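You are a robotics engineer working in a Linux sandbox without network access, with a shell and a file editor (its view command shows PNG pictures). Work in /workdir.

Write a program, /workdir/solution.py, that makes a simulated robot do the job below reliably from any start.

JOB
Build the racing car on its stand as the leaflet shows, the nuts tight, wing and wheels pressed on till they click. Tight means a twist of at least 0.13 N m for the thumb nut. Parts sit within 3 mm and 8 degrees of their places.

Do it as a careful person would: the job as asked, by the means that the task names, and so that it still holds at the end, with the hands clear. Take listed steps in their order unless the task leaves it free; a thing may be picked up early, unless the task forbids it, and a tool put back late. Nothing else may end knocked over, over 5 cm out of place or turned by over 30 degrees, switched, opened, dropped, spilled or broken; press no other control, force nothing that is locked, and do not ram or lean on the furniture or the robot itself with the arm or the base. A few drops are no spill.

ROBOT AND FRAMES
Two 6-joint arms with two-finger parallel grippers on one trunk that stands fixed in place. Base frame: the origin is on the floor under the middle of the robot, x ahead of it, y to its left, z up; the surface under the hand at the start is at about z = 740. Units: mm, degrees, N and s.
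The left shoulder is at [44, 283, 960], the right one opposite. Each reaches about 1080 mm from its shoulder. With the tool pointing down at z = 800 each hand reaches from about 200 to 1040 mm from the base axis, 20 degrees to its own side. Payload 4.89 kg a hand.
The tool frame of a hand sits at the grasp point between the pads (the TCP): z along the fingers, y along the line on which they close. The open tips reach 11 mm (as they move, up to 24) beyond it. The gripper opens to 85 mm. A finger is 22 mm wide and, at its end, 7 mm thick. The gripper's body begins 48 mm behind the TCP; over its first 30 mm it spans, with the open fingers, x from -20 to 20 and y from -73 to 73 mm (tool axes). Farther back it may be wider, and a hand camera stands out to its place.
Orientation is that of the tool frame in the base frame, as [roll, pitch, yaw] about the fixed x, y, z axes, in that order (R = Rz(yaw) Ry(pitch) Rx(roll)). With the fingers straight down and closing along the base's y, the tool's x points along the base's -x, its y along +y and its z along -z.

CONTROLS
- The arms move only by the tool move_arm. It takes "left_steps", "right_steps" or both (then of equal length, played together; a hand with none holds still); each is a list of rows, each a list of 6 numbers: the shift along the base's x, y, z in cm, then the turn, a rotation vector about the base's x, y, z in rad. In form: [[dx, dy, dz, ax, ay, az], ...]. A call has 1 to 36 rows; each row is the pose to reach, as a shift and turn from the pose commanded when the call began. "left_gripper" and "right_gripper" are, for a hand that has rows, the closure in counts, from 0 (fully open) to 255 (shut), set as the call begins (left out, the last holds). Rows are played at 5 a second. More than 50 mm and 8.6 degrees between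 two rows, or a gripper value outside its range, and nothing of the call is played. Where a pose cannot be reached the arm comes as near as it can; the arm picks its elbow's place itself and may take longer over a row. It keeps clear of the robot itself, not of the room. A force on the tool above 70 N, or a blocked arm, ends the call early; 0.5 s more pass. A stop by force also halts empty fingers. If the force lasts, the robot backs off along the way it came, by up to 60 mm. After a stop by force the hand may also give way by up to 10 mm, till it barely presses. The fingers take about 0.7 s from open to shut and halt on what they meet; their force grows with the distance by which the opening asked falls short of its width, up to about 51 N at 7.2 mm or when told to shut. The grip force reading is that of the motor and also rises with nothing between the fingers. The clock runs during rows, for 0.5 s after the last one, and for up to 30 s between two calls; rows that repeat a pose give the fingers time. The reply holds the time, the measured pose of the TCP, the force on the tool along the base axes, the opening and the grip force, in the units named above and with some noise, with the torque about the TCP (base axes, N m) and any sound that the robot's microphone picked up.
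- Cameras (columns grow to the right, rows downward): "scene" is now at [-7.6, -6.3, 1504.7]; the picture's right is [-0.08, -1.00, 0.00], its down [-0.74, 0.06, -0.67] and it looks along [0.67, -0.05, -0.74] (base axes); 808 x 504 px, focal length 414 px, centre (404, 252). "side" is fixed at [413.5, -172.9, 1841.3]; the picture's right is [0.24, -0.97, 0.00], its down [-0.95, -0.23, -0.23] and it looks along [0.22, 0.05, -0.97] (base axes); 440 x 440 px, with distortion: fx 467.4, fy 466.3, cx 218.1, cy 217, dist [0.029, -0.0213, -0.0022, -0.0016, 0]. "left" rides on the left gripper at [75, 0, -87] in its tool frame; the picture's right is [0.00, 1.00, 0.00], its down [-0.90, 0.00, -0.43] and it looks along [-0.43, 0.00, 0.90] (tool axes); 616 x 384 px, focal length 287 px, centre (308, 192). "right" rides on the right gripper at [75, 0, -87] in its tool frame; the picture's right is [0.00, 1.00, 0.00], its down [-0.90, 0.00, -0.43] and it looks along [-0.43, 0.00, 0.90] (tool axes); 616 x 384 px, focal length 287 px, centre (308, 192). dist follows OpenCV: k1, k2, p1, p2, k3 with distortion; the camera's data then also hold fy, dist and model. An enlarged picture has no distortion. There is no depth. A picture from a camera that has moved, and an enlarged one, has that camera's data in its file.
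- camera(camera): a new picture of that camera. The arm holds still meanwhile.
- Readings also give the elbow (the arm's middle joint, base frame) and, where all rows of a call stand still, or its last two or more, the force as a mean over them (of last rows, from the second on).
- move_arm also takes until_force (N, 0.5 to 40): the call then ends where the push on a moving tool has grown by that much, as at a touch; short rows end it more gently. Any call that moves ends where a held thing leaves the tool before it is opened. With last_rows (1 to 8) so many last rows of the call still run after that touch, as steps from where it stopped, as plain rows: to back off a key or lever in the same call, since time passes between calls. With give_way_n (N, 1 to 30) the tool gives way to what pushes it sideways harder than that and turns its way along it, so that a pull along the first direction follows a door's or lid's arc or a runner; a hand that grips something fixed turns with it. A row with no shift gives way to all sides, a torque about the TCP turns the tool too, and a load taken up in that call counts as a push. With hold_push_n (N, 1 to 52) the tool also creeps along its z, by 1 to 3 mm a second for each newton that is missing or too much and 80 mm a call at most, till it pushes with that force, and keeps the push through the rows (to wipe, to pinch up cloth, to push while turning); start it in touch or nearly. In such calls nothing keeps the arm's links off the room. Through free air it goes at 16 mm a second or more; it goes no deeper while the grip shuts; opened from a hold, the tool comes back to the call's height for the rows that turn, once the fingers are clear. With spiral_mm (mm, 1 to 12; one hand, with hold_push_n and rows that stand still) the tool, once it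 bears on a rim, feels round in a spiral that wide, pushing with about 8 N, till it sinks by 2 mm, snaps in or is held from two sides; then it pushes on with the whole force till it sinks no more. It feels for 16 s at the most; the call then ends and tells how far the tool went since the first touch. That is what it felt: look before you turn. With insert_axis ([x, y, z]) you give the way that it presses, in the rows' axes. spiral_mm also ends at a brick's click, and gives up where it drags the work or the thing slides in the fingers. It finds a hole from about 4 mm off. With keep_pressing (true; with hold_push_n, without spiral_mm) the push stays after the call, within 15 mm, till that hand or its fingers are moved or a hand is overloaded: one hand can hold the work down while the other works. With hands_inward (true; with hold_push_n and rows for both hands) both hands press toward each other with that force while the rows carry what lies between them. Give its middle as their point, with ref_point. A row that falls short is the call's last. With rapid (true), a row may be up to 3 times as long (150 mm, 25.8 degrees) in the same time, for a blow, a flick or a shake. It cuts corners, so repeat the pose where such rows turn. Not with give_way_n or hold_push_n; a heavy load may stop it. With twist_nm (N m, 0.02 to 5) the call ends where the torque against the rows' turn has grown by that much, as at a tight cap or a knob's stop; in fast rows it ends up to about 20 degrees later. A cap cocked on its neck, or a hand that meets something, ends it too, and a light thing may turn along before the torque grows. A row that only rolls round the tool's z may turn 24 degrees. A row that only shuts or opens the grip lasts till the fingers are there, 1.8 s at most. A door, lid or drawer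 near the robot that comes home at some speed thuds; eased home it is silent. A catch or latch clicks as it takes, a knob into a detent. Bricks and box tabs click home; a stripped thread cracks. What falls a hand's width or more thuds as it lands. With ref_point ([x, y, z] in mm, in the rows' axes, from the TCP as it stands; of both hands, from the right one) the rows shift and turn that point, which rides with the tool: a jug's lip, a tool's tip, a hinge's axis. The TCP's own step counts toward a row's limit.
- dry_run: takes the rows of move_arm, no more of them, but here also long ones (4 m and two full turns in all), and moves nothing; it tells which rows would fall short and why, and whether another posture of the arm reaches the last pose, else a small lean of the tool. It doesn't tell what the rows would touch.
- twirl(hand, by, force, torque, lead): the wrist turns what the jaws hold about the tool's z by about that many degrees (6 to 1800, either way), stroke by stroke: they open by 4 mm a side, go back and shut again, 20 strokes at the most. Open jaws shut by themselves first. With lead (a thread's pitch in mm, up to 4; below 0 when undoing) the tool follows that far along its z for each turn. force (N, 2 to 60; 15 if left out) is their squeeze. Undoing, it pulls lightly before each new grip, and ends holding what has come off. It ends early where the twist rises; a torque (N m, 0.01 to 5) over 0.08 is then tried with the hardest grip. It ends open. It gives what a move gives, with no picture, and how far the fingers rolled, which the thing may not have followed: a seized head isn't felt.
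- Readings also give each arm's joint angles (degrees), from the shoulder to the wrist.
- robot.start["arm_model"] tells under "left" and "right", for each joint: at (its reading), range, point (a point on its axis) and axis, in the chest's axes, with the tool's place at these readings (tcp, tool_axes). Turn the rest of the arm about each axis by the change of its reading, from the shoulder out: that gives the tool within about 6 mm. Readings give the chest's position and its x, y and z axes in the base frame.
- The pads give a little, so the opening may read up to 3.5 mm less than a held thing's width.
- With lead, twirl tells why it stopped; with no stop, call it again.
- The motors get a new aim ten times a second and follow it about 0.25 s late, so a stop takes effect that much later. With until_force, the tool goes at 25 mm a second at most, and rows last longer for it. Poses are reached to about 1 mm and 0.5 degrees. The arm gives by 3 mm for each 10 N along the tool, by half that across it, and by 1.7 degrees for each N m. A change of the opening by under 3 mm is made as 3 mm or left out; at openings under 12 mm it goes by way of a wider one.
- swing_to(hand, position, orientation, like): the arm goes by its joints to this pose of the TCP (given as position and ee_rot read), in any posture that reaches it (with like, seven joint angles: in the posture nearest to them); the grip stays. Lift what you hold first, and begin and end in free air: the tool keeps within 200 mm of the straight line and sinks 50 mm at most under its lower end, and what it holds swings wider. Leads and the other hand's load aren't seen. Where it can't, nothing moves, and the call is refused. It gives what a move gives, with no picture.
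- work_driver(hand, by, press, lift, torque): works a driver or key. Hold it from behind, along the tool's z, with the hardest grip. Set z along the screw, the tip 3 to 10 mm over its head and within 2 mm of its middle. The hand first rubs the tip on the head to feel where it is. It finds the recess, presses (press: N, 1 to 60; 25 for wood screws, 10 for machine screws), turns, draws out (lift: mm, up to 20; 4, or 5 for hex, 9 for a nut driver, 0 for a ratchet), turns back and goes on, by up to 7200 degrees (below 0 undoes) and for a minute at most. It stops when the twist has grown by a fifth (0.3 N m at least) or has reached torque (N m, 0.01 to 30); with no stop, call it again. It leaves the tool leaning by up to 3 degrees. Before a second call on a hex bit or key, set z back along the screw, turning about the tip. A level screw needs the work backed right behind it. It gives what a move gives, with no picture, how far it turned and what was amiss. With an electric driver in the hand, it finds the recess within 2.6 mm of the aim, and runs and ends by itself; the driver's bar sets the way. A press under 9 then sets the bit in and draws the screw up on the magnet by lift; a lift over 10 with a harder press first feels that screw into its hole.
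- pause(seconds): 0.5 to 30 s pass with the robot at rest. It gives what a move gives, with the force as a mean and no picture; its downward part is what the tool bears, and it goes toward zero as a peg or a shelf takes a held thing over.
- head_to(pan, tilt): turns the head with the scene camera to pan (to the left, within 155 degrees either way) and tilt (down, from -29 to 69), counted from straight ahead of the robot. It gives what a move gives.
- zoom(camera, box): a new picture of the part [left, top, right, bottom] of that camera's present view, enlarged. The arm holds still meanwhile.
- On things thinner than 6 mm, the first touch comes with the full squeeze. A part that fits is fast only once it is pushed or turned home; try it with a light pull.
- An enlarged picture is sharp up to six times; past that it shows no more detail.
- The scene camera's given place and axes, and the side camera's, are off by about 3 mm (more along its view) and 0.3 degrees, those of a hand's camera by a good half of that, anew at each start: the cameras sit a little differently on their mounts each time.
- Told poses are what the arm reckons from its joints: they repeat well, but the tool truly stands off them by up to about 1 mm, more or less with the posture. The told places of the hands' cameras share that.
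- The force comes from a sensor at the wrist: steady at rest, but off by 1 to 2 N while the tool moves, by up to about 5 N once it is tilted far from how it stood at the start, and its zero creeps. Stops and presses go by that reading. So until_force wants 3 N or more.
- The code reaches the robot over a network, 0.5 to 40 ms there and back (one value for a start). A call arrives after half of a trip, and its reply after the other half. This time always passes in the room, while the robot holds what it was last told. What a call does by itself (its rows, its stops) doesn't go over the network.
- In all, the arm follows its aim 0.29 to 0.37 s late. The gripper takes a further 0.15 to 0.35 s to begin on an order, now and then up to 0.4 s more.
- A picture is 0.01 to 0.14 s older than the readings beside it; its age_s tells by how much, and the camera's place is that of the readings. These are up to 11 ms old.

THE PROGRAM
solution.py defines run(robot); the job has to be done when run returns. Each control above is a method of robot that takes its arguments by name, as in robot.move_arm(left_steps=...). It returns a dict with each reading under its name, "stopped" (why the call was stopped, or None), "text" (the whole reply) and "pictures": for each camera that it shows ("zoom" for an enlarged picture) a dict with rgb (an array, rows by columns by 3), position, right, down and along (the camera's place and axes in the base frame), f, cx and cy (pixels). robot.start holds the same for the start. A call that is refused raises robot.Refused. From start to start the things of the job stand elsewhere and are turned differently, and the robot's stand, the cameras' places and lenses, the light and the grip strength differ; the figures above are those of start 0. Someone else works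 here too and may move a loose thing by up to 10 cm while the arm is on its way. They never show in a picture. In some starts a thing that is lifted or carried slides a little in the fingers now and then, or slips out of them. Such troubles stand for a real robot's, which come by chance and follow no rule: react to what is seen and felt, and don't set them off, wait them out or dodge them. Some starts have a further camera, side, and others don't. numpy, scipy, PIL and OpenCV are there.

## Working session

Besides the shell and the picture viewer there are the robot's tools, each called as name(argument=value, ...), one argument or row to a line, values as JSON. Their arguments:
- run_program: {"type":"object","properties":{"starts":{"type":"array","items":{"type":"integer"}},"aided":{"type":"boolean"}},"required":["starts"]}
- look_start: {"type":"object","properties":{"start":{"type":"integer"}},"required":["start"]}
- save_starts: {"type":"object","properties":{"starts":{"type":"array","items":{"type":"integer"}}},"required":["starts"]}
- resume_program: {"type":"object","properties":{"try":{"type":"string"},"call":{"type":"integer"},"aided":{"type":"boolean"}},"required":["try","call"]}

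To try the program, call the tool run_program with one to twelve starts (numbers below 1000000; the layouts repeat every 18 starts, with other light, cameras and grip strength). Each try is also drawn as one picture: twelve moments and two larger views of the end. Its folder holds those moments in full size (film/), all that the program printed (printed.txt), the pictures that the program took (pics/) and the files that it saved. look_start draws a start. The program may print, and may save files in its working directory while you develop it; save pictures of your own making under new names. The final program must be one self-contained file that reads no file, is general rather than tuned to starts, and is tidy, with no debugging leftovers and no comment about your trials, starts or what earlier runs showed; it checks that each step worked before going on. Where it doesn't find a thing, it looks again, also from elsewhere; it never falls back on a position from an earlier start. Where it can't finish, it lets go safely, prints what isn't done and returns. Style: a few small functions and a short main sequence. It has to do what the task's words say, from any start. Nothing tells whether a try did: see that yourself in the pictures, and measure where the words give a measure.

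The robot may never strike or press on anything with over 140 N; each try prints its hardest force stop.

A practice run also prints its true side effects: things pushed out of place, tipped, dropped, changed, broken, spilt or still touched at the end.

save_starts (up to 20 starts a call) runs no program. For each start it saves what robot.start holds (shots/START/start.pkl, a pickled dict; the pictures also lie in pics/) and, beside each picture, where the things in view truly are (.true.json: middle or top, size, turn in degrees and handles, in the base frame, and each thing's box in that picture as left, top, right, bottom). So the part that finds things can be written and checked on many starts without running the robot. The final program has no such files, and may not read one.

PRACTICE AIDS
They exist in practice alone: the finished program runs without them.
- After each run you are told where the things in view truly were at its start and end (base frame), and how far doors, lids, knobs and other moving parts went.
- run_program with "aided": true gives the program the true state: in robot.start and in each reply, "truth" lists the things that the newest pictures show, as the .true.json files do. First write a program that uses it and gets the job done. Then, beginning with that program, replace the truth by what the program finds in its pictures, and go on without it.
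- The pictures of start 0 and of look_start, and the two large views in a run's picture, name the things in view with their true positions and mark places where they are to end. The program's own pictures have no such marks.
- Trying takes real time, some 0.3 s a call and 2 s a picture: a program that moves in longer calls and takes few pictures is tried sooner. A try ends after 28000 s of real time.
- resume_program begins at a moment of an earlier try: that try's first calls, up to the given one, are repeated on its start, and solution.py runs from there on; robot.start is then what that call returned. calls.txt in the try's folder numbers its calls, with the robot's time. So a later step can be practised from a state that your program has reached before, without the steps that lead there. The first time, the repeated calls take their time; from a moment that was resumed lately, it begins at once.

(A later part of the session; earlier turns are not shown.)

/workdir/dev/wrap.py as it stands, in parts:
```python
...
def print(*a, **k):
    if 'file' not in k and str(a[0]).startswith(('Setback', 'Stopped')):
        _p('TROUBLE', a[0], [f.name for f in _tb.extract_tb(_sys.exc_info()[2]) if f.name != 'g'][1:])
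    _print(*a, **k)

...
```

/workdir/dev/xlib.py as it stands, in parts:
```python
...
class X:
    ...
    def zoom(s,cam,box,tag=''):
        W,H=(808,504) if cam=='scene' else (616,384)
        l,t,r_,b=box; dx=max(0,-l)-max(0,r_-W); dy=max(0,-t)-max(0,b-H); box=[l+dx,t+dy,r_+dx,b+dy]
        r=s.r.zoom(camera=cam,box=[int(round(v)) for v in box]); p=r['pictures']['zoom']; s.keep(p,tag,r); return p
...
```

```bash
cd /workdir && cat dev/build.py dev/wrap.py; ls dev; ls runs/069_start135 runs/069_start135/pics | head -40; cat runs/069_start135/printed.txt; sed -n 130,175p runs/069_start135/calls.txt | cut -c1-260
```

```text
"""build.py [final | RUN CALL | -] [extra files]: concatenates src/*.py into solution.py (practice build unless 'final')"""
import sys, glob
args = sys.argv[1:] or ['-']
text = ''.join(open(f).read() for f in sorted(glob.glob('/workdir/src/?_*.py')))
if args[0] != 'final':
    wrap = open('/workdir/dev/wrap.py').read()
    if args[0] != '-':
        wrap = wrap.replace('STATE = None', f'STATE = ({args[0]!r}, {int(args[1])})'); args = args[1:]
    text += wrap + ''.join(open(f).read() for f in args[1:])
open('/workdir/solution.py', 'w').write(text); compile(text, 's', 'exec'); print('built', sys.argv[1:])


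# ================================================================ practice-only logging
import pickle as _pk, time as _tm, traceback as _tb, os as _os, sys as _sys
np.set_printoptions(suppress=True, linewidth=200, precision=2)
_TN = {'finned controller': controller, 'small receiver': receiver, 'steering servo': servo, 'car motor': motor, 'car battery': battery, 'battery strap': strap,
       'thumb nut': nut, 'aerial tube': aerial, 'rear wing': wing, 'front bumper': bumper, 'racing wheel': wheel, 'car chassis': chassis}
class _Spy:
    def __init__(s, robot, replay=()):
        s._on = 0; s.r, s.log, s.replay, s.t, s.truth, s.Refused = robot, [], list(replay), 0, None, robot.Refused
        s.start = s.replay.pop(0)[2] if s.replay else robot.start
        s.log.append(('start', {}, s._pack(s.start)))
        if replay: s.start = s._unpack(s.start)
    def _pack(s, r):
        r = dict(r); r['pictures'] = {k: dict(p, rgb=p['rgb'] if isinstance(p['rgb'], bytes) else cv2.imencode('.png', p['rgb'], [16, 1])[1].tobytes()) for k, p in (r.get('pictures') or {}).items()}
        return r
    def _unpack(s, r):
        return dict(r, pictures={k: dict(p, rgb=cv2.imdecode(np.frombuffer(p['rgb'], np.uint8), 1)) for k, p in r['pictures'].items()})
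    def __getattr__(s, name):
        def call(**a):
            if len(s.log) > 2600: raise SystemExit('call cap')
            if s.replay:
                n, a0, r = s.replay.pop(0)
                if n != name: raise SystemExit(f'replay diverged at call {len(s.log)}: {n} vs {name}')
                s.log.append((n, a0, r)); r = s._unpack(r)
            else:
                r = getattr(s.r, name)(**a); s.log.append((name, a, s._pack(r if name in ('camera', 'zoom') else dict(r, pictures={}))))
            s.t = r.get('t', s.t)
            if name in ('camera', 'zoom'): s.truth = r.get('truth')
            _T = {t['name']: t['centre'] for t in r.get('truth') or []}
            if 'front bumper' in _T and 'car chassis' in _T and getattr(s, '_on', 0) == 1 and _T['front bumper'][2] - _T['car chassis'][2] > -17.5 and abs(_T['front bumper'][1] - _T['car chassis'][1]) > 3.5:
                s._on = 2; _p('JUMP', _T['front bumper'], _T['car chassis'])
            odd = [l for l in r['text'].split('\n') if l and not l.startswith(('left', 'right', 'chest', 'head', 't:'))] if name not in ('camera', 'zoom') else []
            odd = [l[:110] for l in odd if 'changed by as much' not in l and not l.startswith('strokes')]
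            if odd: _p('   !', name, odd)
            return r
        return call
_S = None
_out = None
def _p(*a): print(f'[{len(_S.log) - 1} {_S.t:.0f}s]', *a, flush=True, file=_out)
def _six(T): return np.r_[T[:3, 3], np.degrees(Rotation.from_matrix(T[:3, :3]).as_rotvec())]
def _xyh(T): return np.r_[T[:3, 3], heading(T)].round(1)
def _true(kind, point):
    c = [t for t in _S.truth or [] if _TN.get(t['name']) is kind]
    if not c: return ''
    t = min(c, key=lambda t: np.linalg.norm(t['centre'] - point)); return f"true-est {(t['centre'] - point).round(1)} yaw {t.get('yaw')} tilt {t.get('tilt')}"
def _hook(name, after=None, before=None):
    f = globals()[name]
    def g(*a, **k):
        t0 = _tm.process_time(); b = before(*a, **k) if before else None
        r = f(*a, **k)
        if after: after(r, b, _tm.process_time() - t0, *a, **k)
        return r
    globals()[name] = g
_last = {}
def _keep(n): return lambda r, *a, **k: _last.__setitem__(n, r)
_hook('recognise_askew', lambda r, b, t, *a: _p('  askew', f'{r[0]:.2f}', _six(r[1]).round(1), f'{t:.0f}s'))
_hook('unseated', lambda r, b, t, bench: _p('UNSEATED', [k.name for k, _ in r]))
_hook('verdict', lambda r, b, t, *a: (len(a) < 5 or a[4] != (3, 5, 3, 3, 3, 6)) and _last.__setitem__('verdict', r)); _hook('ranked', _keep('ranked')); _hook('measure', lambda r, b, t, views, model, *a: model is CHASSIS and _last.__setitem__('carshare', r[1]))
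_lean = lambda T: round(np.degrees(np.arccos(min(1, -T[2, 2]))))
_hook('find_car', lambda r, b, t, bench: _p('car', _xyh(bench.stand), 'leaflet y', (inverse(bench.stand) @ bench.fixtures[1][1])[1, 3].round(), [_six(inverse(CAMERA) @ h.mount) for h in bench.hands]))
_hook('spot', lambda r, b, t, bench, views, kind, rests: _p('spot', kind.name, [_xyh(x.pose).round().tolist() for x in bench.loose[b:]], f'{t:.1f}s'), lambda bench, *a: len(bench.loose))
_hook('confirm', lambda r, b, t, bench, thing: _p('confirm', thing.kind.name, round(thing.kind.tumbled(thing.pose)), thing.sure, f"{_last['ranked'][0][0]:.2f} v{sum(n == 'zoom' for n, _, _ in _S.log[b[1]:])}", _xyh(thing.pose), 'moved', np.round(apart(b[0], thing.pose), 1), _true(thing.kind, thing.middle)), lambda bench, thing: (thing.pose, len(_S.log)))
_hook('lies_as_known', lambda r, b, t, bench, hand, thing: _p('last look', thing.kind.name, r, f"{_last['verdict'][0]:.2f}", np.round(apart(b, _last['verdict'][1]), 1), _true(thing.kind, thing.middle)), lambda bench, hand, thing: _last.__setitem__('verdict', (-1, thing.pose)) or thing.pose)
_hook('plan_grasp', lambda r, b, t, bench, thing, goals, hands, seated=False: _p('plan', thing.kind.name, 'seat' if seated else 'aside', r and (r.hand.side, _lean(r.tool), _lean(r.goal @ r.hold), apply(r.hold, (0, 0, tip(r.width))).round(1), _xyh(r.goal).round()), f'{t:.1f}s'))
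_hook('plan_handover', lambda r, b, t, bench, thing, *a: _p('plan', thing.kind.name, 'over', r and [(g.hand.side, _lean(g.tool), _lean(g.goal @ g.hold), apply(g.hold, (0, 0, tip(g.width))).round(1)) for g in r], f'{t:.1f}s'))
_hook('plan_drag', lambda r, b, t, bench, thing: _p('plan', thing.kind.name, 'drag', r and (r[0].side, _lean(r[2]), r[3][:2, 3]), f'{t:.1f}s'))
_hook('pick', lambda r, b, t, bench, thing, grasp: _p('picked', thing.kind.name, grasp.hand.opening))
_hook('sight_load', lambda r, b, t, hand, views: _p('  hold', f'{r:.2f}', _six(inverse(shift(z=tip(hand.width) - 5)) @ inverse(hand.hold) @ b @ shift(z=tip(hand.width) - 5))), lambda hand, views: hand.hold)
_hook('sight_car', lambda r, b, t, bench, hand, *f: _p('  car', hand.side, _six(inverse(bench.stand) @ bench.car.pose), f"{_last.get('carshare', 0):.2f}"))
_hook('sits', lambda r, b, t, bench, kind, seat, hand=None: _p('SEAT', kind.name, r, len(_S.log) - b, f"{_last['verdict'][0]:.2f}", _six(inverse(bench.car.pose @ seat) @ _last['verdict'][1]).round(1), _true(kind, apply(bench.car.pose @ seat, kind.model.middle))), lambda *a: len(_S.log))
_hook('off_seat', lambda r, b, t, *a: _sys._getframe(2).f_code.co_name == 'insert' and r[0] < a[1].load.kind.travel + 1.6 and _p('  left', round(r[0], 2), r[1]))
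def _bump(r, b, t, bench, hand, *f):
    if any(k is bumper for k, _ in bench.fitted):
        _S._on = _S._on or 1; seat = bench.car.pose @ shift(-128, 0, 43)
        vs = [v.behind(s for s in v.blockers if s[0] is not BUMPER) for v in r]; n = sum(len(v.visible(BUMPER, seat)) for v in vs)
        if n > 150:
            p, share = measure(vs, BUMPER, seat, (1, 1, .3, .1, .1, 1.5)); _p('  bump', n, f'{share:.2f}', _six(inverse(seat) @ p)[[0, 1, 5]])
_hook('sight_car', _bump)
_feel = Hand.feel
def _feel2(h, goal, force, step):
    r = _feel(h, goal, force, step)
    if _sys._getframe(1).f_code.co_name != 'insert' and (r or step < 2): _p('  feel', r, 'goal-pose', gap(h.pose, goal)[0], 'F', h.force)
    return r
Hand.feel = _feel2
_play = play
def play(robot, paths, *a, **k):
    r = _play(robot, paths, *a, **k)
    if len(paths) > 1 and _sys._getframe(2).f_locals.get('force', 0) in (5, 10, 15, 19, 28, 30, 37, 45, 46, 54, 57) or 'snap' in r['text'] and len(paths) > 1: _p('  sq', *[f'{h.side[0]} {h.pose[:3, 3]} F{h.force - h.idle_force}' for h in paths])
    return r
_print = print
def print(*a, **k):
    if 'file' not in k and str(a[0]).startswith(('Setback', 'Stopped')):
        _p('TROUBLE', a[0], [f.name for f in _tb.extract_tb(_sys.exc_info()[2]) if f.name != 'g'][1:])
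    _print(*a, **k)

def _names(): return {id(v): k for k, v in globals().items() if isinstance(v, (Model, Kind)) and not k.startswith('_')}
def _dump(b):
    n = _names(); cam = lambda c: (dict(c.first, rgb=np.zeros_like(c.first['rgb'])), c.gains)
    return dict(eye=b.eye, car=b.car.pose, stand=b.stand, fixtures=[(n[id(m)], p) for m, p in b.fixtures], loose=[(n[id(t.kind)], t.pose, t.sure) for t in b.loose],
                fitted=[(n[id(k)], s) for k, s in b.fitted], head=cam(b.head), hands=[(h.mount, h.aim, h.pose, h.opening, cam(h.camera)) for h in b.hands])
def _load(b, d):
    g = globals()
    b.eye, b.car, b.stand = d['eye'], Thing(chassis, d['car'], True), d['stand']
    b.fixtures = [(g[m], p) for m, p in d['fixtures']]; b.loose = [Thing(g[k], p, s) for k, p, s in d['loose']]; b.fitted = [(g[k], s) for k, s in d['fitted']]
    b.head.first, b.head.gains = d['head']
    for h, (h.mount, h.aim, h.pose, h.opening, (h.camera.first, h.camera.gains)) in zip(b.hands, d['hands']): pass
_states = {}
def _save(r, b, t, bench, *a):
    _states[len(_S.log) - 1] = _dump(bench); _p('STATE', len(bench.fitted))
_hook('fit', _save); _hook('seat_chassis', _save)
_run = run
REPLAY = None
STATE = None
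def run(robot):
    global _S, _out, find_car, clear_stand, seat_chassis, STEPS
    if not type(robot).__name__ == 'Off': _out = open('log.txt', 'w')
    _S = _Spy(robot, _pk.load(open(REPLAY[0], 'rb'))[:REPLAY[1] + 1] if REPLAY else ())
    if STATE:
        state = _pk.load(open(f'/workdir/runs/{STATE[0]}/states.pkl', 'rb'))[STATE[1]]
        if not REPLAY:
            whole = _pk.load(open(f'/workdir/runs/{STATE[0]}/log.pkl', 'rb'))
            _S.start = _S._unpack(whole[0][2]); _S.log = whole[:1] + [(n, a, dict(r, pictures={})) for n, a, r in whole[1:STATE[1] + 1]]
        else:
            _S.log += [(n, a, r) for n, a, r in _S.replay[:STATE[1]]]; _S.replay = _S.replay[STATE[1]:]
        _states[STATE[1]] = state
        find_car, clear_stand, seat_chassis, STEPS = lambda bench: _load(bench, state), lambda bench: None, lambda bench: None, STEPS[len(state['fitted']):]
    t0 = _tm.time()
    try: _run(_S)
    except SystemExit as e: _p("exit", e)
    except BaseException: _p(_tb.format_exc()); print(_tb.format_exc()[-300:])
    finally:
        _p('END real', round(_tm.time() - t0), 'cpu', round(_tm.process_time()))
        if not type(robot).__name__ == 'Off': _pk.dump(_S.log, open('log.pkl', 'wb')); _pk.dump(_states, open('states.pkl', 'wb'))
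ba.py
build.py
cal.pkl
cal2.pkl
calls.py
dimfit.py
e1.py
e2.py
fit_chassis.py
fit_parts.py
hold_045_start36.pkl
hold_045_start43.pkl
hold_045_start50.pkl
hold_045_start53.pkl
jumps.py
lg.sh
lg2.sh
lib.py
mont.py
own.py
pic.py
replay.py
slips.py
snap.py
sub.py
t1.py
t2.py
t3.py
t4.py
t5.py
t6.py
t7.py
t8.py
t9.py
t_all.py
t_bat.py
t_cal.py
t_car.py
t_car2.py
t_car3.py
t_car4.py
t_chassis.py
t_det.py
t_det2.py
t_ev.py
t_fing.py
t_flip.py
t_flipseat.py
t_fork.py
t_fork2.py
t_hold.py
t_hold2.py
t_ins.py
t_jam.py
t_jump.py
t_lay.py
t_leaf.py
t_mc.py
t_over.py
t_plan.py
t_r2.py
t_rec.py
t_route.py
t_show.py
t_slide.py
t_wide.py
tcalls.py
tr.py
wrap.py
x1.py
x2.py
x3.py
x4.py
x5.py
x6.py
xbump.py
xc.py
xcreep.py
xdrag.py
xdrop.py
xhaz.py
xhaz2.py
xhaz3.py
xlib.py
xprobe.py
xsq.py
xstep.py
xtumble.py
runs/069_start135:
calls.txt
film
film.png
pics
printed.txt
solution.py

runs/069_start135/pics:
000_left.json
000_left.png
000_right.json
000_right.png
000_scene.json
000_scene.png
000_side.json
000_side.png
004_scene.json
004_scene.png
008_left.json
008_left.png
012_zoom.json
012_zoom.png
015_zoom.json
015_zoom.png
019_zoom.json
019_zoom.png
021_left.json
021_left.png
026_right.json
026_right.png
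030_zoom.json
030_zoom.png
033_zoom.json
033_zoom.png
037_zoom.json
037_zoom.png
039_right.json
039_right.png
042_zoom.json
Setback: the right arm met something.
Setback: the right arm met something.
Setback: the right arm met something.
Setback: the right arm met something.
Setback: the right arm met something.
Setback: the right arm met something.
Setback: the right arm met something.
Setback: the right arm met something.
Stopped because the right arm met something. Not done: controller, receiver, servo, motor, battery, strap, thumb nut, thumb nut, aerial, wing, bumper, wheel, wheel, wheel, wheel.
Setback: the right arm met something.
Setback: the right arm met something.
Setback: the right arm met something.
Setback: the right arm met something.
Setback: the right arm met something.
Setback: the right arm met something.
Setback: the right arm met something.
Setback: the right arm met something.
130 233.2 s zoom
131 233.3 s zoom
132 233.3 s zoom
133 233.4 s zoom
134 239.5 s move_arm
135 240.5 s pause
136 240.6 s zoom
137 244.2 s move_arm
138 245.2 s pause
139 245.2 s zoom
140 251.0 s move_arm
141 253.8 s move_arm
142 254.8 s pause
143 254.8 s zoom
144 259.0 s move_arm
145 260.0 s pause
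146 260.1 s zoom
147 267.6 s move_arm
148 268.6 s pause
149 268.7 s zoom
150 274.2 s move_arm
151 274.6 s camera
152 277.3 s move_arm
153 281.6 s move_arm
154 282.6 s pause
155 282.7 s zoom
156 283.9 s move_arm
157 287.4 s move_arm
158 289.7 s move_arm
159 291.2 s move_arm
160 295.0 s move_arm
161 296.0 s pause
162 296.0 s camera
163 297.5 s move_arm
164 298.8 s move_arm
165 298.9 s camera
166 306.0 s move_arm
167 307.0 s pause
168 307.0 s camera
169 308.7 s move_arm
170 310.2 s move_arm
171 310.2 s camera
172 317.3 s move_arm
173 318.4 s pause
174 318.4 s camera
175 319.9 s move_arm
```

```bash
cd /workdir && ls runs/069_start135/pics | grep -E '^1(4|5|6|7)' | grep png | tr '\n' ' '; cat dev/mont.py; cat src/e_parts* | sed -n 1,133p
```

```text
147_left.png 154_zoom.png 155_zoom.png 156_zoom.png 157_zoom.png 161_zoom.png 164_zoom.png 169_zoom.png 172_zoom.png 176_zoom.png 178_scene.png import sys, cv2, numpy as np
# usage: mont.py out cols [r] files...
out,cols=sys.argv[1],int(sys.argv[2]); fs=sys.argv[3:]
rot=fs[0]=='r'
if rot: fs=fs[1:]
ims=[cv2.imread(f) for f in fs]
h=max(i.shape[0] for i in ims); w=max(i.shape[1] for i in ims)
o=[]
for f,i in zip(fs,ims):
    if rot: i=i[::-1,::-1]
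    c=np.zeros((h,w,3),np.uint8); c[:i.shape[0],:i.shape[1]]=i
    cv2.putText(c,f.split('/')[-1][:-4],(3,14),0,0.45,(0,255,255),1); o.append(c)
while len(o)%cols: o.append(o[0]*0)
cv2.imwrite(out,np.vstack([np.hstack(o[k:k+cols]) for k in range(0,len(o),cols)]))


# ---------------------------------------------------------------- the parts and their places

ONE_WAY = [np.eye(4)]
TWO_WAYS = [np.eye(4), turn("z", 180)]
UP = np.array([0.0, 0.0, 1.0])


SIDES, ENDS, BACK = (("x", 90), ("x", -90)), (("y", 90), ("y", -90)), (("x", 180),)


def any_way(axis):
    return [turn(axis, angle) for angle in range(0, 360, 15)]


@dataclass(eq=False)
class Kind:
    """A sort of part."""
    name: str
    model: Model
    colour: str             # the colour by which it is spotted
    twins: list             # turns that make no difference to it
    grips: list             # points to grip, each with the axis along which the fingers close and the width there
    tumbles: tuple          # turns from its usual way to lie to the other ones
    travel: float           # how far it slides into its place
    short: float = 0.0      # how much of that is left to do once it has been led in
    push: float = 3.0       # the force with which it is led in; more would tip the car or twist it in the fingers
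    snaps: bool = False     # whether it is pressed home from there before it is let go
    inward: tuple = (0, 0, -1)
    plain: float = 0.5      # the score from which it counts as plainly seen
    count: int = 1
    holder: Model = None    # what it stands in until it is taken

    def on_table(self, turned):
        return shift(z=-apply(turned, self.model.corners)[:, 2].min()) @ turned

    @cached_property
    def rests(self):
        """Its ways to lie, the usual one first, each as a pose over the table and the yaw after which it repeats."""
        poses = [shift(z=-(self.holder or self.model).low[2]), *(self.on_table(turn(*way)) for way in self.tumbles)]
        return [(pose, 360 // sum((pose @ twin)[2, :3] @ pose[2, :3] > 0.99 for twin in self.twins)) for pose in poses]

    def tumbled(self, pose):
        """By how many degrees a pose is off the usual way to lie."""
        return min(np.degrees(np.arccos(np.clip((pose @ twin)[2, 2], -1, 1))) for twin in self.twins)

    def leaning(self, rest):
        """Poses just over the table, level or on an edge, from which it falls into a rest."""
        yield shift(z=4) @ rest
        corners, middle = apply(rest, self.model.corners), apply(rest, self.model.middle)
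        foot = corners[corners[:, 2] < 1] - middle
        for angle, yaw in product((30, 45, 60), range(0, 360, 90)):
            leant = turn("zy", (yaw, angle))
            if apply(leant, foot)[:, 0].max() > 0.2 * np.linalg.norm(apply(leant, foot)[:, ::2], axis=1).max():
                yield shift(z=4) @ self.on_table(leant @ rest)

    @cached_property
    def holds(self):
        """The ways to hold it: the tool's pose in its frame, the width there, and how poor a hold that is."""
        holds = []
        for rank, (point, axis, width) in enumerate(self.grips):
            for lean, roll, aside, depth in product(range(0, 360, 15), (0, 180), (0, -7, 7), (9, 6, 3, 1, -1.5)):
                facing = turn("x", 90 * (axis == "z")) @ turn("zyz", (roll, 180 + lean, 90 * (axis == "x")))
                hold = shift(*point) @ facing @ shift(aside, 0, depth - tip(width))
                covers = depth + (6 - abs(aside) / 2) * abs(np.sin(np.radians(2 * lean))) >= 3
                if covers and not collide(self.model, np.eye(4), gripper(round(width + 4)), hold, 1.2):
                    holds.append((hold, width, 2 * (9 - depth) + 2 * abs(aside) + rank))
        return holds


@dataclass(eq=False)
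class Thing:
    """A part with its pose. It is `sure` once a hand has seen it there from near by."""
    kind: Kind
    pose: np.ndarray
    sure: bool = False

    @property
    def middle(self):
        return apply(self.pose, self.kind.model.middle)

    @property
    def bottom(self):
        return apply(self.pose, self.kind.model.corners)[:, 2].min()

    def holder(self):
        stands = self.kind.holder and abs(self.pose[2, 3] + self.kind.holder.low[2] - TABLE) < 2.5
        return [(self.kind.holder, self.pose)] if stands else []


chassis = Kind("chassis", CHASSIS, "dark", ONE_WAY, [((-12, -3.5, 48), "y", 20.1)], (("x", 0),), 3,
               plain=0.35, holder=STAND)
controller = Kind("controller", CONTROLLER, "red", TWO_WAYS,
                  [((0, 0, 13), "y", 25.8), ((0, 0, 13), "x", 29.9), ((0, 0, 11.4), "z", 22.7)],
                  (SIDES[0], ENDS[0], *BACK), 7, push=5.5)
receiver = Kind("receiver", RECEIVER, "yellow", ONE_WAY,
                [((0, 0, 12.5), "y", 21.7), ((0, 0, 12.5), "x", 29.7), ((0, 0, 9.3), "z", 18.6)],
                SIDES + ENDS + BACK, 7, push=5.5)
servo = Kind("servo", SERVO, "purple", ONE_WAY,
             [((0, 0, 19), "y", 15.8), ((0, 0, 16), "x", 33.9), ((0, 0, 8), "x", 33.9), ((13, 0, 13.75), "z", 27.5)],
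             (*SIDES, ("y", 90), ("y", -79)), 7, push=5)
motor = Kind("motor", MOTOR, "green", TWO_WAYS,
             [((0, 0, 21.5), "y", 44), *[((0, y, 13), "x", 26.1) for y in (0, -8, 8)]], SIDES[:1], 11.5)
battery = Kind("battery", BATTERY, "blue", TWO_WAYS,
               [*[((x, 0, 15), "y", 33.8) for x in (0, -28, 28)], ((0, 10, 11), "z", 22)], (SIDES[0], ENDS[0], *BACK),
               7, push=5.5)
strap = Kind("strap", STRAP, "orange", TWO_WAYS,
             [*[((x, 0, 11.5), "y", 11.6) for x in (0, -12, 12)], ((0, 0, 1.6), "y", 16), ((0, 3, 7.25), "z", 14.5),
              *[((x, 3, 1.6), "z", 3.2) for x in (-42, 42)]],
             (("x", 101), *BACK), 11, push=4.5)
nut = Kind("thumb nut", NUT, "yellow", any_way("z"), [((0, 0, z), "y", 18.9) for z in (7, 5)], (SIDES[0], *BACK), 8,
           short=3.7, push=4, count=2)
aerial = Kind("aerial", AERIAL, "pink", any_way("z"), [((0, 0, 104), "y", 4.4), ((0, 0, 27), "y", 9.8)],
              (("x", 91.5),), 16, plain=0.35, holder=BLOCK)
wing = Kind("wing", WING, "white", ONE_WAY,
            [((0, 0, 12.5), "y", 9.7), *[((5.3, y, 6), "x", 44.6) for y in (0, -30, 30)]],
            SIDES + ENDS[:1] + BACK, 10.2, short=2, snaps=True)
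bumper = Kind("bumper", BUMPER, "grey", TWO_WAYS,
              [((0, 0, 13), "x", 20), *[((0, s * 38.5, 15), "x", 20) for s in BOTH],
               *[((4, y, 8.2), "z", 16.4) for y in (0, -26, 26)]],
              ENDS[:1], 23, short=18)
wheel = Kind("wheel", WHEEL, "dark", any_way("y"), [((0, 0, 0), "x", 55.4), ((0, 0, 21), "y", 23.8)],
             (("x", 0), *SIDES), 15, short=4, push=5, snaps=True, inward=(0, 1, 0), count=4, holder=RACK)
# The easiest to tell come first, so that what they cover is not taken for one of the others.
KINDS = (wheel, battery, strap, wing, servo, motor, controller, aerial, receiver, nut, bumper)

# The leaflet's steps, with the seats in the chassis's frame.
STEPS = [(controller, shift(28, -25, 43)), (receiver, shift(-12, -25, 43)), (servo, shift(-56, -25, 43)),
         (motor, shift(70, 0, 44.5)), (battery, shift(-14, 24, 43)), (strap, shift(-14, 24, 65)),
         *[(nut, shift(x, y, 68.2)) for x, y in STUDS],
         (aerial, shift(69, -37, 43)), (wing, shift(124, 0, 89.8)), (bumper, shift(-128, 0, 43)),
         *[(wheel, shift(x, s * 67.4, 56) @ turn("z", 90 + s * 90)) for x in (100, -100) for s in BOTH]]
```

```bash
cd /workdir && ls runs/069_start135/pics | grep -E '^(18|19|20)' | grep png | tr '\n' ' '; P=runs/069_start135/pics; python3 dev/mont.py /tmp/a.png 2 $P/178_scene.png $P/183_zoom.png $P/190_right.png $P/197_right.png
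cat > /tmp/xx.py <<'EOF'
import numpy as np
def show(r):
    print([l[:150] for l in r['text'].split('\n') if l.startswith(('right_pos','right_ee','right_cont','right_open','right_mean')) or not l.startswith(('left','right','chest','head','t:'))], r['stopped'])
def tr(r):
    print([(t['name'], np.round(t['centre'],1).tolist(), t.get('yaw'), t.get('tilt')) for t in r.get('truth') or [] if 'wing' in t['name'] or 'nut' in t['name']])
def run(robot):
    r = robot.pause(seconds=0.5); show(r)
    r = robot.camera(camera='right'); tr(r)
    for k in range(5):
        r = robot.move_arm(right_steps=[[0,0,-0.25,0,0,0]]+[[0,0,-0.5,0,0,0]]*3); show(r)
    r = robot.camera(camera='right'); tr(r)
    r = robot.zoom(camera='scene', box=[250,150,650,400]); tr(r)
EOF
cp /tmp/xx.py solution.py
```

```text
182_zoom.png 190_right.png 193_scene.png 196_right.png 199_scene.png 202_right.png 205_scene.png 208_right.png [ WARN:0@0.021] global loadsave.cpp:275 findDecoder imread_('runs/069_start135/pics/183_zoom.png'): can't open/read file: check file path/integrity
[ WARN:0@0.028] global loadsave.cpp:275 findDecoder imread_('runs/069_start135/pics/197_right.png'): can't open/read file: check file path/integrity
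Traceback (most recent call last):
  File "/workdir/dev/mont.py", line 7, in <module>
    h=max(i.shape[0] for i in ims); w=max(i.shape[1] for i in ims)
  File "/workdir/dev/mont.py", line 7, in <genexpr>
    h=max(i.shape[0] for i in ims); w=max(i.shape[1] for i in ims)
          ^^^^^^^
AttributeError: 'NoneType' object has no attribute 'shape'
```

View /tmp/a.png

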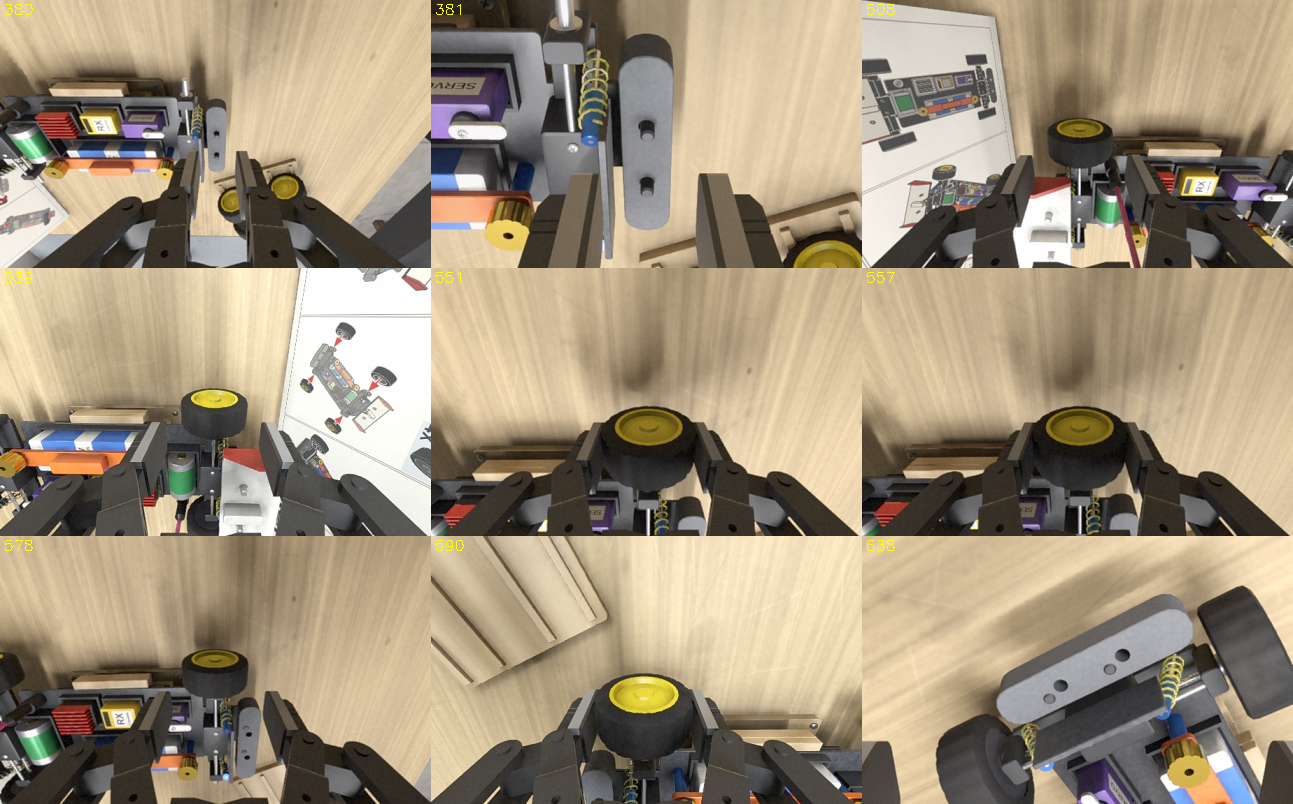

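resume_program(
  try="069_start135",
  call=161,
  aided=true,
)

```text
start 135: the program ran to its end; ended at 305 s after 9 calls; force stops 0; side effects: rc wing is still touched; picture: runs/070_start135/film.png
truly, at the start (base frame, mm): car battery middle [634.0, 350.0, 751.0], turned -84.0 degrees; finned controller middle [666.0, -203.0, 751.0], turned 9.0 degrees; small receiver middle [722.0, -176.0, 749.0], turned -61.0 degrees; steering servo middle [559.0, -96.0, 757.0], turned 177.0 degrees; car motor middle [570.0, -3.0, 753.0], turned -84.0 degrees; battery strap middle [775.0, 267.0, 747.0], turned -154.0 degrees; front bumper middle [577.0, -286.0, 748.0], turned -22.0 degrees; aerial tube middle [699.0, -279.0, 808.0], turned -77.0 degrees; racing wheel middle [586.0, 262.0, 776.0], turned -1.0 degrees; racing wheel middle [586.0, 194.0, 776.0], turned 180.0 degrees; racing wheel middle [670.0, 261.0, 776.0], turned -1.0 degrees; racing wheel middle [670.0, 193.0, 776.0], turned 180.0 degrees; thumb nut middle [649.0, -76.0, 746.0], turned -154.0 degrees; thumb nut middle [845.0, -260.0, 746.0], turned -74.0 degrees; rear wing middle [767.0, -83.0, 750.0], turned -24.0 degrees; wheel board middle [627.0, 228.0, 746.0], turned -91.0 degrees
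truly, at the end (base frame, mm): car battery middle [634.0, 350.0, 751.0], turned -84.0 degrees; finned controller middle [666.0, -203.0, 751.0], turned 9.0 degrees; small receiver middle [722.0, -176.0, 749.0], turned -61.0 degrees; steering servo middle [559.0, -96.0, 757.0], turned 177.0 degrees; car motor middle [570.0, -3.0, 753.0], turned -84.0 degrees; battery strap middle [775.0, 267.0, 747.0], turned -154.0 degrees; front bumper middle [577.0, -286.0, 748.0], turned -22.0 degrees; aerial tube middle [699.0, -279.0, 808.0], turned -77.0 degrees; racing wheel middle [586.0, 262.0, 776.0], turned -1.0 degrees; racing wheel middle [586.0, 194.0, 776.0], turned 180.0 degrees; racing wheel middle [670.0, 261.0, 776.0], turned -1.0 degrees; racing wheel middle [670.0, 193.0, 776.0], turned 180.0 degrees; thumb nut middle [649.0, -76.0, 746.0], turned -154.0 degrees; thumb nut middle [845.0, -260.0, 746.0], turned -74.0 degrees; rear wing middle [473.0, 170.0, 759.0], turned -89.0 degrees; wheel board middle [627.0, 228.0, 746.0], turned -91.0 degrees
truly, parts that move: brown mailer right front ear turns from 90 (shut) to 0 (open) degrees: -0 at the start, -0 to -0 on the way, -0 at the end
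['right_position: [477.7, 169.7, 800.9]', 'right_ee_rot: [-179.8, -0.1, -179.7]', 'right_contact_force: [0.2, -0.6, 0.1]', 'right_mean force: [0.09, -0.61, -0.05]', 'right_opening: 10.0'] None
[('thumb nut', [649.0, -76.0, 746.0], -154.0, 0), ('thumb nut', [845.0, -260.0, 746.0], -74.0, 0), ('rear wing', [476.0, 169.0, 767.0], -88.0, 45)]
['right_position: [477.3, 169.3, 797.6]', 'right_ee_rot: [180.0, -0.1, -179.6]', 'right_contact_force: [-0.6, -2.5, 4.1]', 'right_mean force: [-0.5, -2.4, 3.71]', 'right_opening: 10.0'] None
['right_position: [477.2, 169.4, 797.4]', 'right_ee_rot: [180.0, 0.0, -179.6]', 'right_contact_force: [-2.3, -4.0, 13.0]', 'right_mean force: [-2.24, -3.89, 12.84]', 'right_opening: 10.0'] None
['right_position: [476.0, 169.3, 796.1]', 'right_ee_rot: [-180.0, -0.2, -179.7]', 'right_contact_force: [-8.3, -7.1, 23.2]', 'right_mean force: [-7.73, -6.86, 22.83]', 'right_opening: 10.0'] None
['right_position: [473.6, 169.6, 793.7]', 'right_ee_rot: [180.0, -0.7, -179.6]', 'right_contact_force: [-15.3, -8.7, 29.1]', 'right_mean force: [-15.01, -8.88, 29.37]', 'right_opening: 10.0'] None
['right_position: [473.4, 170.2, 787.2]', 'right_ee_rot: [179.9, -0.5, -179.8]', 'right_contact_force: [-15.2, -4.2, 24.5]', 'right_mean force: [-15.97, -4.68, 25.26]', 'right_opening: 10.0'] None
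[('thumb nut', [649.0, -76.0, 746.0], -154.0, 0), ('thumb nut', [845.0, -260.0, 746.0], -74.0, 0), ('rear wing', [473.0, 170.0, 759.0], -89.0, 27)]
[('thumb nut', [649.0, -76.0, 746.0], -154.0, 0), ('thumb nut', [845.0, -260.0, 746.0], -74.0, 0), ('rear wing', [473.0, 170.0, 759.0], -89.0, 27)]
```

```bash
cd /workdir && P=runs/069_start135/pics; python3 dev/mont.py /tmp/a.png 2 $P/178_scene.png $P/182_zoom.png $P/190_right.png $P/196_right.png; cat $P/182_zoom.json | head -c 600
```

```text
{"position": [735.8, -157.0, 913.4], "right": [-0.9135, 0.4068, -0.0011], "down": [0.3663, 0.8238, 0.4327], "along": [0.1768, 0.3949, -0.9015], "f": 466.4, "cx": 317.8, "cy": 183.9, "age_s": 0.036}
```

View /tmp/a.png

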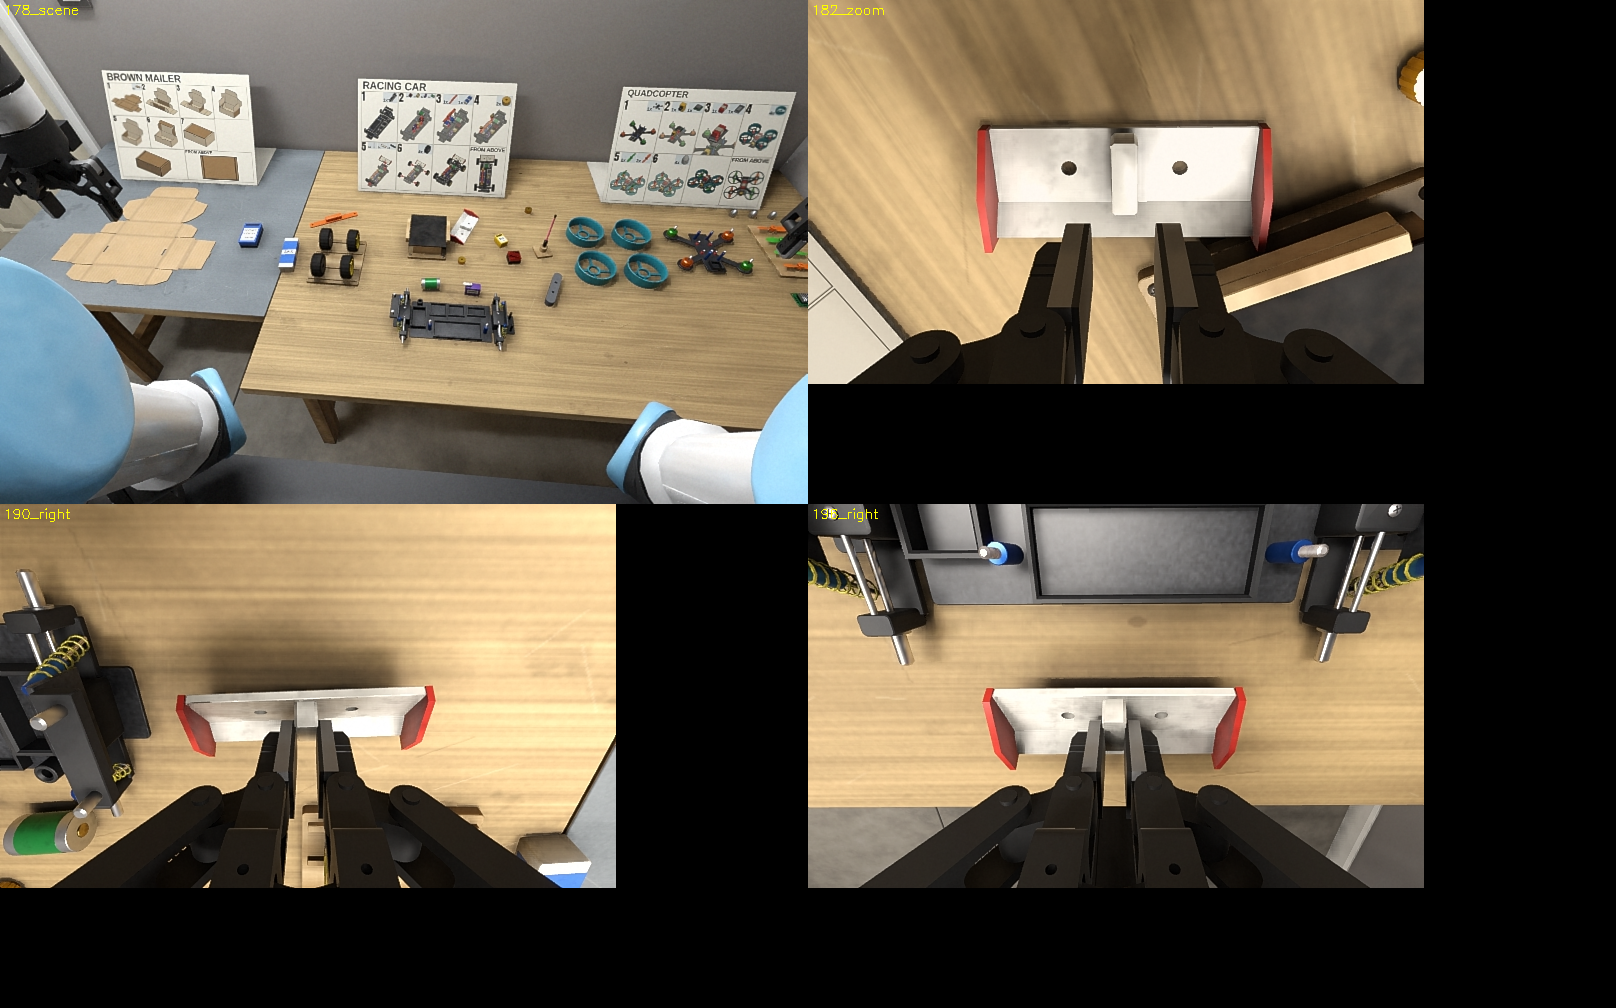

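```bash
cd /workdir && cat src/a_geometry.py | sed -n 1,176p; grep -n -A4 -E "^(STAND|RACK|BLOCK|WING|WHEEL) " src/b_models.py; cat dev/lib.py | head -30; cat runs/069_start138/printed.txt
```

```text
"""Builds the racing car on its stand, step by step as its leaflet shows.

Poses are 4x4 matrices; units are mm, degrees and N. Every thing is modelled as a few convex solids. The same
models serve to find things by colour, to measure their poses by their edges, and to keep the hands clear of them.
"""
from contextlib import suppress
from dataclasses import dataclass
from functools import cache, cached_property
from itertools import chain, islice, product

import cv2
import numpy as np
from scipy.spatial.transform import Rotation


# ---------------------------------------------------------------- poses and solids

def shift(x=0.0, y=0.0, z=0.0):
    pose = np.eye(4)
    pose[:3, 3] = x, y, z
    return pose


def turn(axes, angles):
    pose = np.eye(4)
    pose[:3, :3] = Rotation.from_euler(axes, angles, degrees=True).as_matrix()
    return pose


def nudge(step):
    """The pose of a shift and a rotation vector (rad)."""
    pose = shift(*step[:3])
    pose[:3, :3] = Rotation.from_rotvec(step[3:]).as_matrix()
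    return pose


def inverse(pose):
    return np.linalg.inv(pose)


def apply(pose, points):
    return np.asarray(points, float) @ pose[:3, :3].T + pose[:3, 3]


def heading(pose):
    return np.degrees(np.arctan2(pose[1, 0], pose[0, 0]))


def gap(a, b):
    """The shift and the rotation vector that lead from pose a to pose b."""
    return b[:3, 3] - a[:3, 3], Rotation.from_matrix(b[:3, :3] @ a[:3, :3].T).as_rotvec()


def apart(a, b):
    """The distance and the angle between two poses."""
    move, spin = gap(a, b)
    return np.linalg.norm(move), np.degrees(np.linalg.norm(spin))


def unit(vectors):
    return vectors / np.maximum(np.linalg.norm(vectors, axis=-1, keepdims=True), 1e-9)


class Solid:
    """A convex outline swept along an axis. With low == high it is a mark on a face that looks along `facing`."""

    def __init__(self, outline, low, high, axis="z", colour=None, edges=True, facing=1):
        outline = np.array(outline, float)
        self.outline = outline[cv2.convexHull(outline.astype(np.float32), returnPoints=False).ravel()]
        self.low, self.high = sorted((low, high))
        self.roll, self.colour, self.edges, self.facing = ("xyz".index(axis) + 1) % 3, colour, edges, facing
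        sides = np.roll(self.outline, -1, 0) - self.outline
        self.lengths = np.linalg.norm(sides, axis=1)
        self.along = self.place(unit(sides), 0)
        self.outward = self.place(unit(sides[:, ::-1] * [1, -1]), 0)
        self.up = self.place(np.zeros((1, 2)), 1)[0]
        self.corners = np.vstack([self.place(self.outline, self.low), self.place(self.outline, self.high)])
        self.least, self.most = self.corners.min(0), self.corners.max(0)

    def place(self, flat, height):
        return np.roll(np.c_[flat, np.broadcast_to(height, len(flat))], self.roll, axis=1)

    def beyond(self, other, eye):
        """Whether it lies on a side of another solid that is turned away from the eye."""
        return ((self.least > other.most - 0.01) & (eye < self.least)
                | (self.most < other.least + 0.01) & (eye > self.most)).any()

    def planes(self):
        normals = np.vstack([self.outward, self.up, -self.up])
        return np.c_[normals, (normals @ self.corners.T).max(1)]

    def edge_samples(self, spacing):
        """Rows of a point, the edge's direction, the normals of both faces, and whether the edge is sharp."""
        rows, flat = [], self.low == self.high
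        ends = np.cumsum(self.lengths)
        count = max(int(ends[-1] / spacing), 12)
        for run in (np.arange(count) + 0.5) * ends[-1] / count:
            i = np.searchsorted(ends, run)
            foot = self.corners[i] + self.along[i] * (run - ends[i] + self.lengths[i])
            if flat:
                rows.append([*foot, *self.along[i], *self.up * self.facing, *self.up * self.facing, 1])
            else:
                rows.append([*foot, *self.along[i], *self.outward[i], *-self.up, 1])
                rows.append([*foot + self.up * (self.high - self.low), *self.along[i], *self.outward[i], *self.up, 1])
        for i, rise in product(range(len(ends)), np.arange(spacing / 2, self.high - self.low, spacing)):
            a, b = self.outward[i - 1], self.outward[i]
            rows.append([*self.corners[i] + self.up * rise, *self.up, *a, *b, a @ b < 0.75])
        return rows


def rounded(u0, u1, v0, v1, radius, steps=4):
    arc = np.linspace(0, np.pi / 2, steps + 1)
    middles = ((u1 - radius, v1 - radius), (u0 + radius, v1 - radius), (u0 + radius, v0 + radius),
               (u1 - radius, v0 + radius))
    points = [(u + radius * np.cos(a + k * np.pi / 2), v + radius * np.sin(a + k * np.pi / 2))
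              for k, (u, v) in enumerate(middles) for a in arc]
    return np.unique(np.round(points, 3), axis=0)


def box(x0, x1, y0, y1, z0, z1, colour=None, radius=0.0, **options):
    return Solid(rounded(*sorted((x0, x1)), *sorted((y0, y1)), radius), z0, z1, "z", colour, **options)


def rod(axis, u, v, radius, low, high, colour=None, **options):
    """A cylinder; u and v are the two coordinates that follow its axis in the order x, y, z."""
    outline = rounded(u - radius, u + radius, v - radius, v + radius, radius, 4 if radius < 6 else 7)
    return Solid(outline, low, high, axis, colour, **options)


class Model:
    """The shape of a thing in its own frame; its main body comes first."""

    def __init__(self, *solids, spacing=1.5):
        self.solids, self.spacing = solids, spacing
        self.bodies = [s for s in solids if s.high > s.low]
        planes = [s.planes() for s in self.bodies]
        self.planes = np.vstack(planes).astype(np.float32)
        self.first = np.cumsum([0] + [len(p) for p in planes[:-1]])
        self.corners = np.vstack([s.corners for s in self.bodies])
        self.low, self.high = self.corners.min(0), self.corners.max(0)
        self.middle, self.reach = (self.low + self.high) / 2, np.linalg.norm(self.high - self.low) / 2

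    @cached_property
    def edges(self):
        return np.array([row for s in self.solids if s.edges for row in s.edge_samples(self.spacing)])

    @cached_property
    def points(self):
        return np.vstack([self.corners[::2], [row[:3] for s in self.bodies for row in s.edge_samples(7)]])

    def distance(self, points):
        """How far points lie outside the model at least; below zero inside."""
        heights = points.astype(np.float32) @ self.planes[:, :3].T - self.planes[:, 3]
        return np.maximum.reduceat(heights, self.first, axis=1).min(1)

    def hides(self, eye, points):
        """Which points lie behind the model as seen from the eye."""
        rays = (points - eye).astype(np.float32)
        slope = rays @ self.planes[:, :3].T + np.float32(1e-6)
        cross = (self.planes[:, 3] - 0.05 - self.planes[:, :3] @ eye).astype(np.float32) / slope
        enter = np.maximum.reduceat(np.where(slope < 0, cross, 0), self.first, axis=1)
        leave = np.minimum.reduceat(np.where(slope > 0, cross, 1), self.first, axis=1)
        return ((np.minimum(leave, 1) - enter) * np.linalg.norm(rays, axis=1)[:, None] > 0.3).any(1)


def collide(one, pose_one, other, pose_other, margin):
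    """Whether two models come nearer to each other than the margin."""
    if np.linalg.norm(apply(pose_one, one.middle) - apply(pose_other, other.middle)) > one.reach + other.reach + margin:
        return False
    relative = inverse(pose_other) @ pose_one
    for source, target, pose in ((one, other, relative), (other, one, inverse(relative))):
        points = apply(pose, source.points)
        points = points[((points > target.low - margin) & (points < target.high + margin)).all(1)]
        if len(points) and target.distance(points).min() < margin:
            return True
    return False
47:STAND = Model(box(-64.3, 64.3, -48, 48, 0, 8), box(-50.5, 50.5, -38, 38, 8, 40), box(-35, 35, -54.5, 54.5, 28, 42.5))
48-LEAFLET = Model(Solid([(0, 180), (265, 325), (265, 327), (0, 374)], -210, 210, "y", "white"), spacing=8)
49:RACK = Model(box(-38, 38, -24, 42, -36, -22))
50:BLOCK = Model(rod("z", 0, 0, 27, -8, 2), rod("z", 0, 0, 9, 2, 14))
51-
52-# A part's frame has the chassis's axes once the part is in place.
53-CONTROLLER = Model(box(-14.95, 14.95, -12.9, 12.9, 0, 14, "dark", 1.5),
54-                   *[box(-13.65, 13.65, k * 3.84 - 0.9, k * 3.84 + 0.9, 14, 22.75, "red") for k in range(-3, 4)])
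--
71:WING = Model(box(-17, 15, -52, 52, 0, 4, "white"), box(-14.8, 14.7, -4.85, 4.85, 4, 16, "white", 1),
72-             Solid([(0, 15), (4, 15), (12, 27.6), (9, 27.6)], -52, 52, "y", "white"),
73-             *[Solid([(0, -17), (7.2, -17), (20.1, 6.1), (20.1, 29), (0, 29)], s * 52, s * 55, "y", "red")
74-               for s in BOTH], *[rod("z", 0, s * 22, 3.1, 4, 4) for s in BOTH])
75-BUMPER = Model(box(-10, 10, -46, 46, 0, 16.35, "grey", 9), *[rod("z", 0, s * 15, 3.2, 16.4, 16.4) for s in BOTH])
76:WHEEL = Model(rod("y", 0, 0, 27.7, -10.3, 10.3, "dark"), rod("y", 0, 0, 25.9, -11.9, 11.9, "dark"),
77-              rod("y", 0, 0, 18.9, -11.95, -11.95, "yellow", facing=-1), rod("y", 0, 0, 18.9, 11.95, 11.95, "dark"))
78-
79-
80-# ---------------------------------------------------------------- the gripper
"""loads src files (letters) into this namespace + helpers for logged pictures"""
import glob as _g, os as _o, pickle, sys, time
for _f in sorted(_g.glob('/workdir/src/?_*.py')): exec(compile(open(_f).read(),_f,'exec'))
np.set_printoptions(suppress=True,linewidth=170,precision=2)
def log(s): return pickle.load(open([f for r in ('009','010','011') for f in _g.glob(f'/workdir/runs/{r}_start{s}/log.pkl')][-1],'rb'))
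def overlay(view,things,gamma=.7,scale=1):
    im=np.ascontiguousarray((np.clip(view.rgb/255.,0,1)**gamma*255).astype(np.uint8)[...,::-1])
    if scale!=1: im=cv2.resize(im,None,fx=scale,fy=scale,interpolation=cv2.INTER_CUBIC if scale>1 else cv2.INTER_AREA)
    for model,pose in things:
        for u,v in (view.pixels(view.local(pose,view.visible(model,pose,3000)[:,:3]))+.5)*scale-.5: cv2.circle(im,(int(u*16),int(v*16)),9,(0,255,0),-1,cv2.LINE_AA,4)
    return im
def sheet(ims,cols,path='/tmp/a.png'):
    ims=list(ims); h=max(i.shape[0] for i in ims); w=max(i.shape[1] for i in ims); ims=[np.pad(i,((0,h-i.shape[0]),(0,w-i.shape[1]),(0,0))) for i in ims]
    while len(ims)%cols: ims.append(ims[0]*0)
    cv2.imwrite(path,np.vstack([np.hstack(ims[k:k+cols]) for k in range(0,len(ims),cols)]))
def six(T): return np.r_[T[:3,3],np.degrees(Rotation.from_matrix(T[:3,:3]).as_rotvec())]
def xyzh(T): return np.r_[T[:3,3],heading(T)]
PAL=dict(wood=(90,130,160),yellow=(0,255,255),orange=(0,128,255),red=(0,0,255),pink=(200,100,255),purple=(200,0,140),blue=(255,60,0),green=(0,200,0),white=(255,255,255),grey=(130,130,130),dark=(0,0,0))
def classes(view):
    im=np.zeros((*view.rgb.shape[:2],3),np.uint8); im[:]=(200,200,0)
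    for k,c in PAL.items(): im[coloured(view.rgb,k)]=c
    return im
TR={'finned controller':(CONTROLLER,'red',180,90,0),'small receiver':(RECEIVER,'yellow',360,90,0),'steering servo':(SERVO,'purple',360,90,3),'car motor':(MOTOR,'green',180,90,0),'car battery':(BATTERY,'blue',180,90,0),'battery strap':(STRAP,'orange',180,90,0),'thumb nut':(NUT,'yellow',10,0,0),'aerial tube':(AERIAL,'pink',10,0,0),'rear wing':(WING,'white',360,90,-6),'front bumper':(BUMPER,'grey',180,90,0),'racing wheel':(WHEEL,'dark',360,180,0)}
def truths(L):
    T=[]
    for p in L:
        for t in p['truth'] or []:
            if t['name'] in TR and not any(n==t['name'] and np.linalg.norm(P[:2,3]-t['centre'][:2])<15 for n,P in T):
                _,_,_,dy,dx=TR[t['name']]; z={'racing wheel':776,'aerial tube':748}.get(t['name'],740)
                T.append((t['name'],shift(*t['centre'][:2],z)@turn('z',t['yaw']+dy)@shift(dx)))
Setback: the wheel slipped out of the fingers.
Stopped because the wheel cannot be found. Not done: wheel.
```

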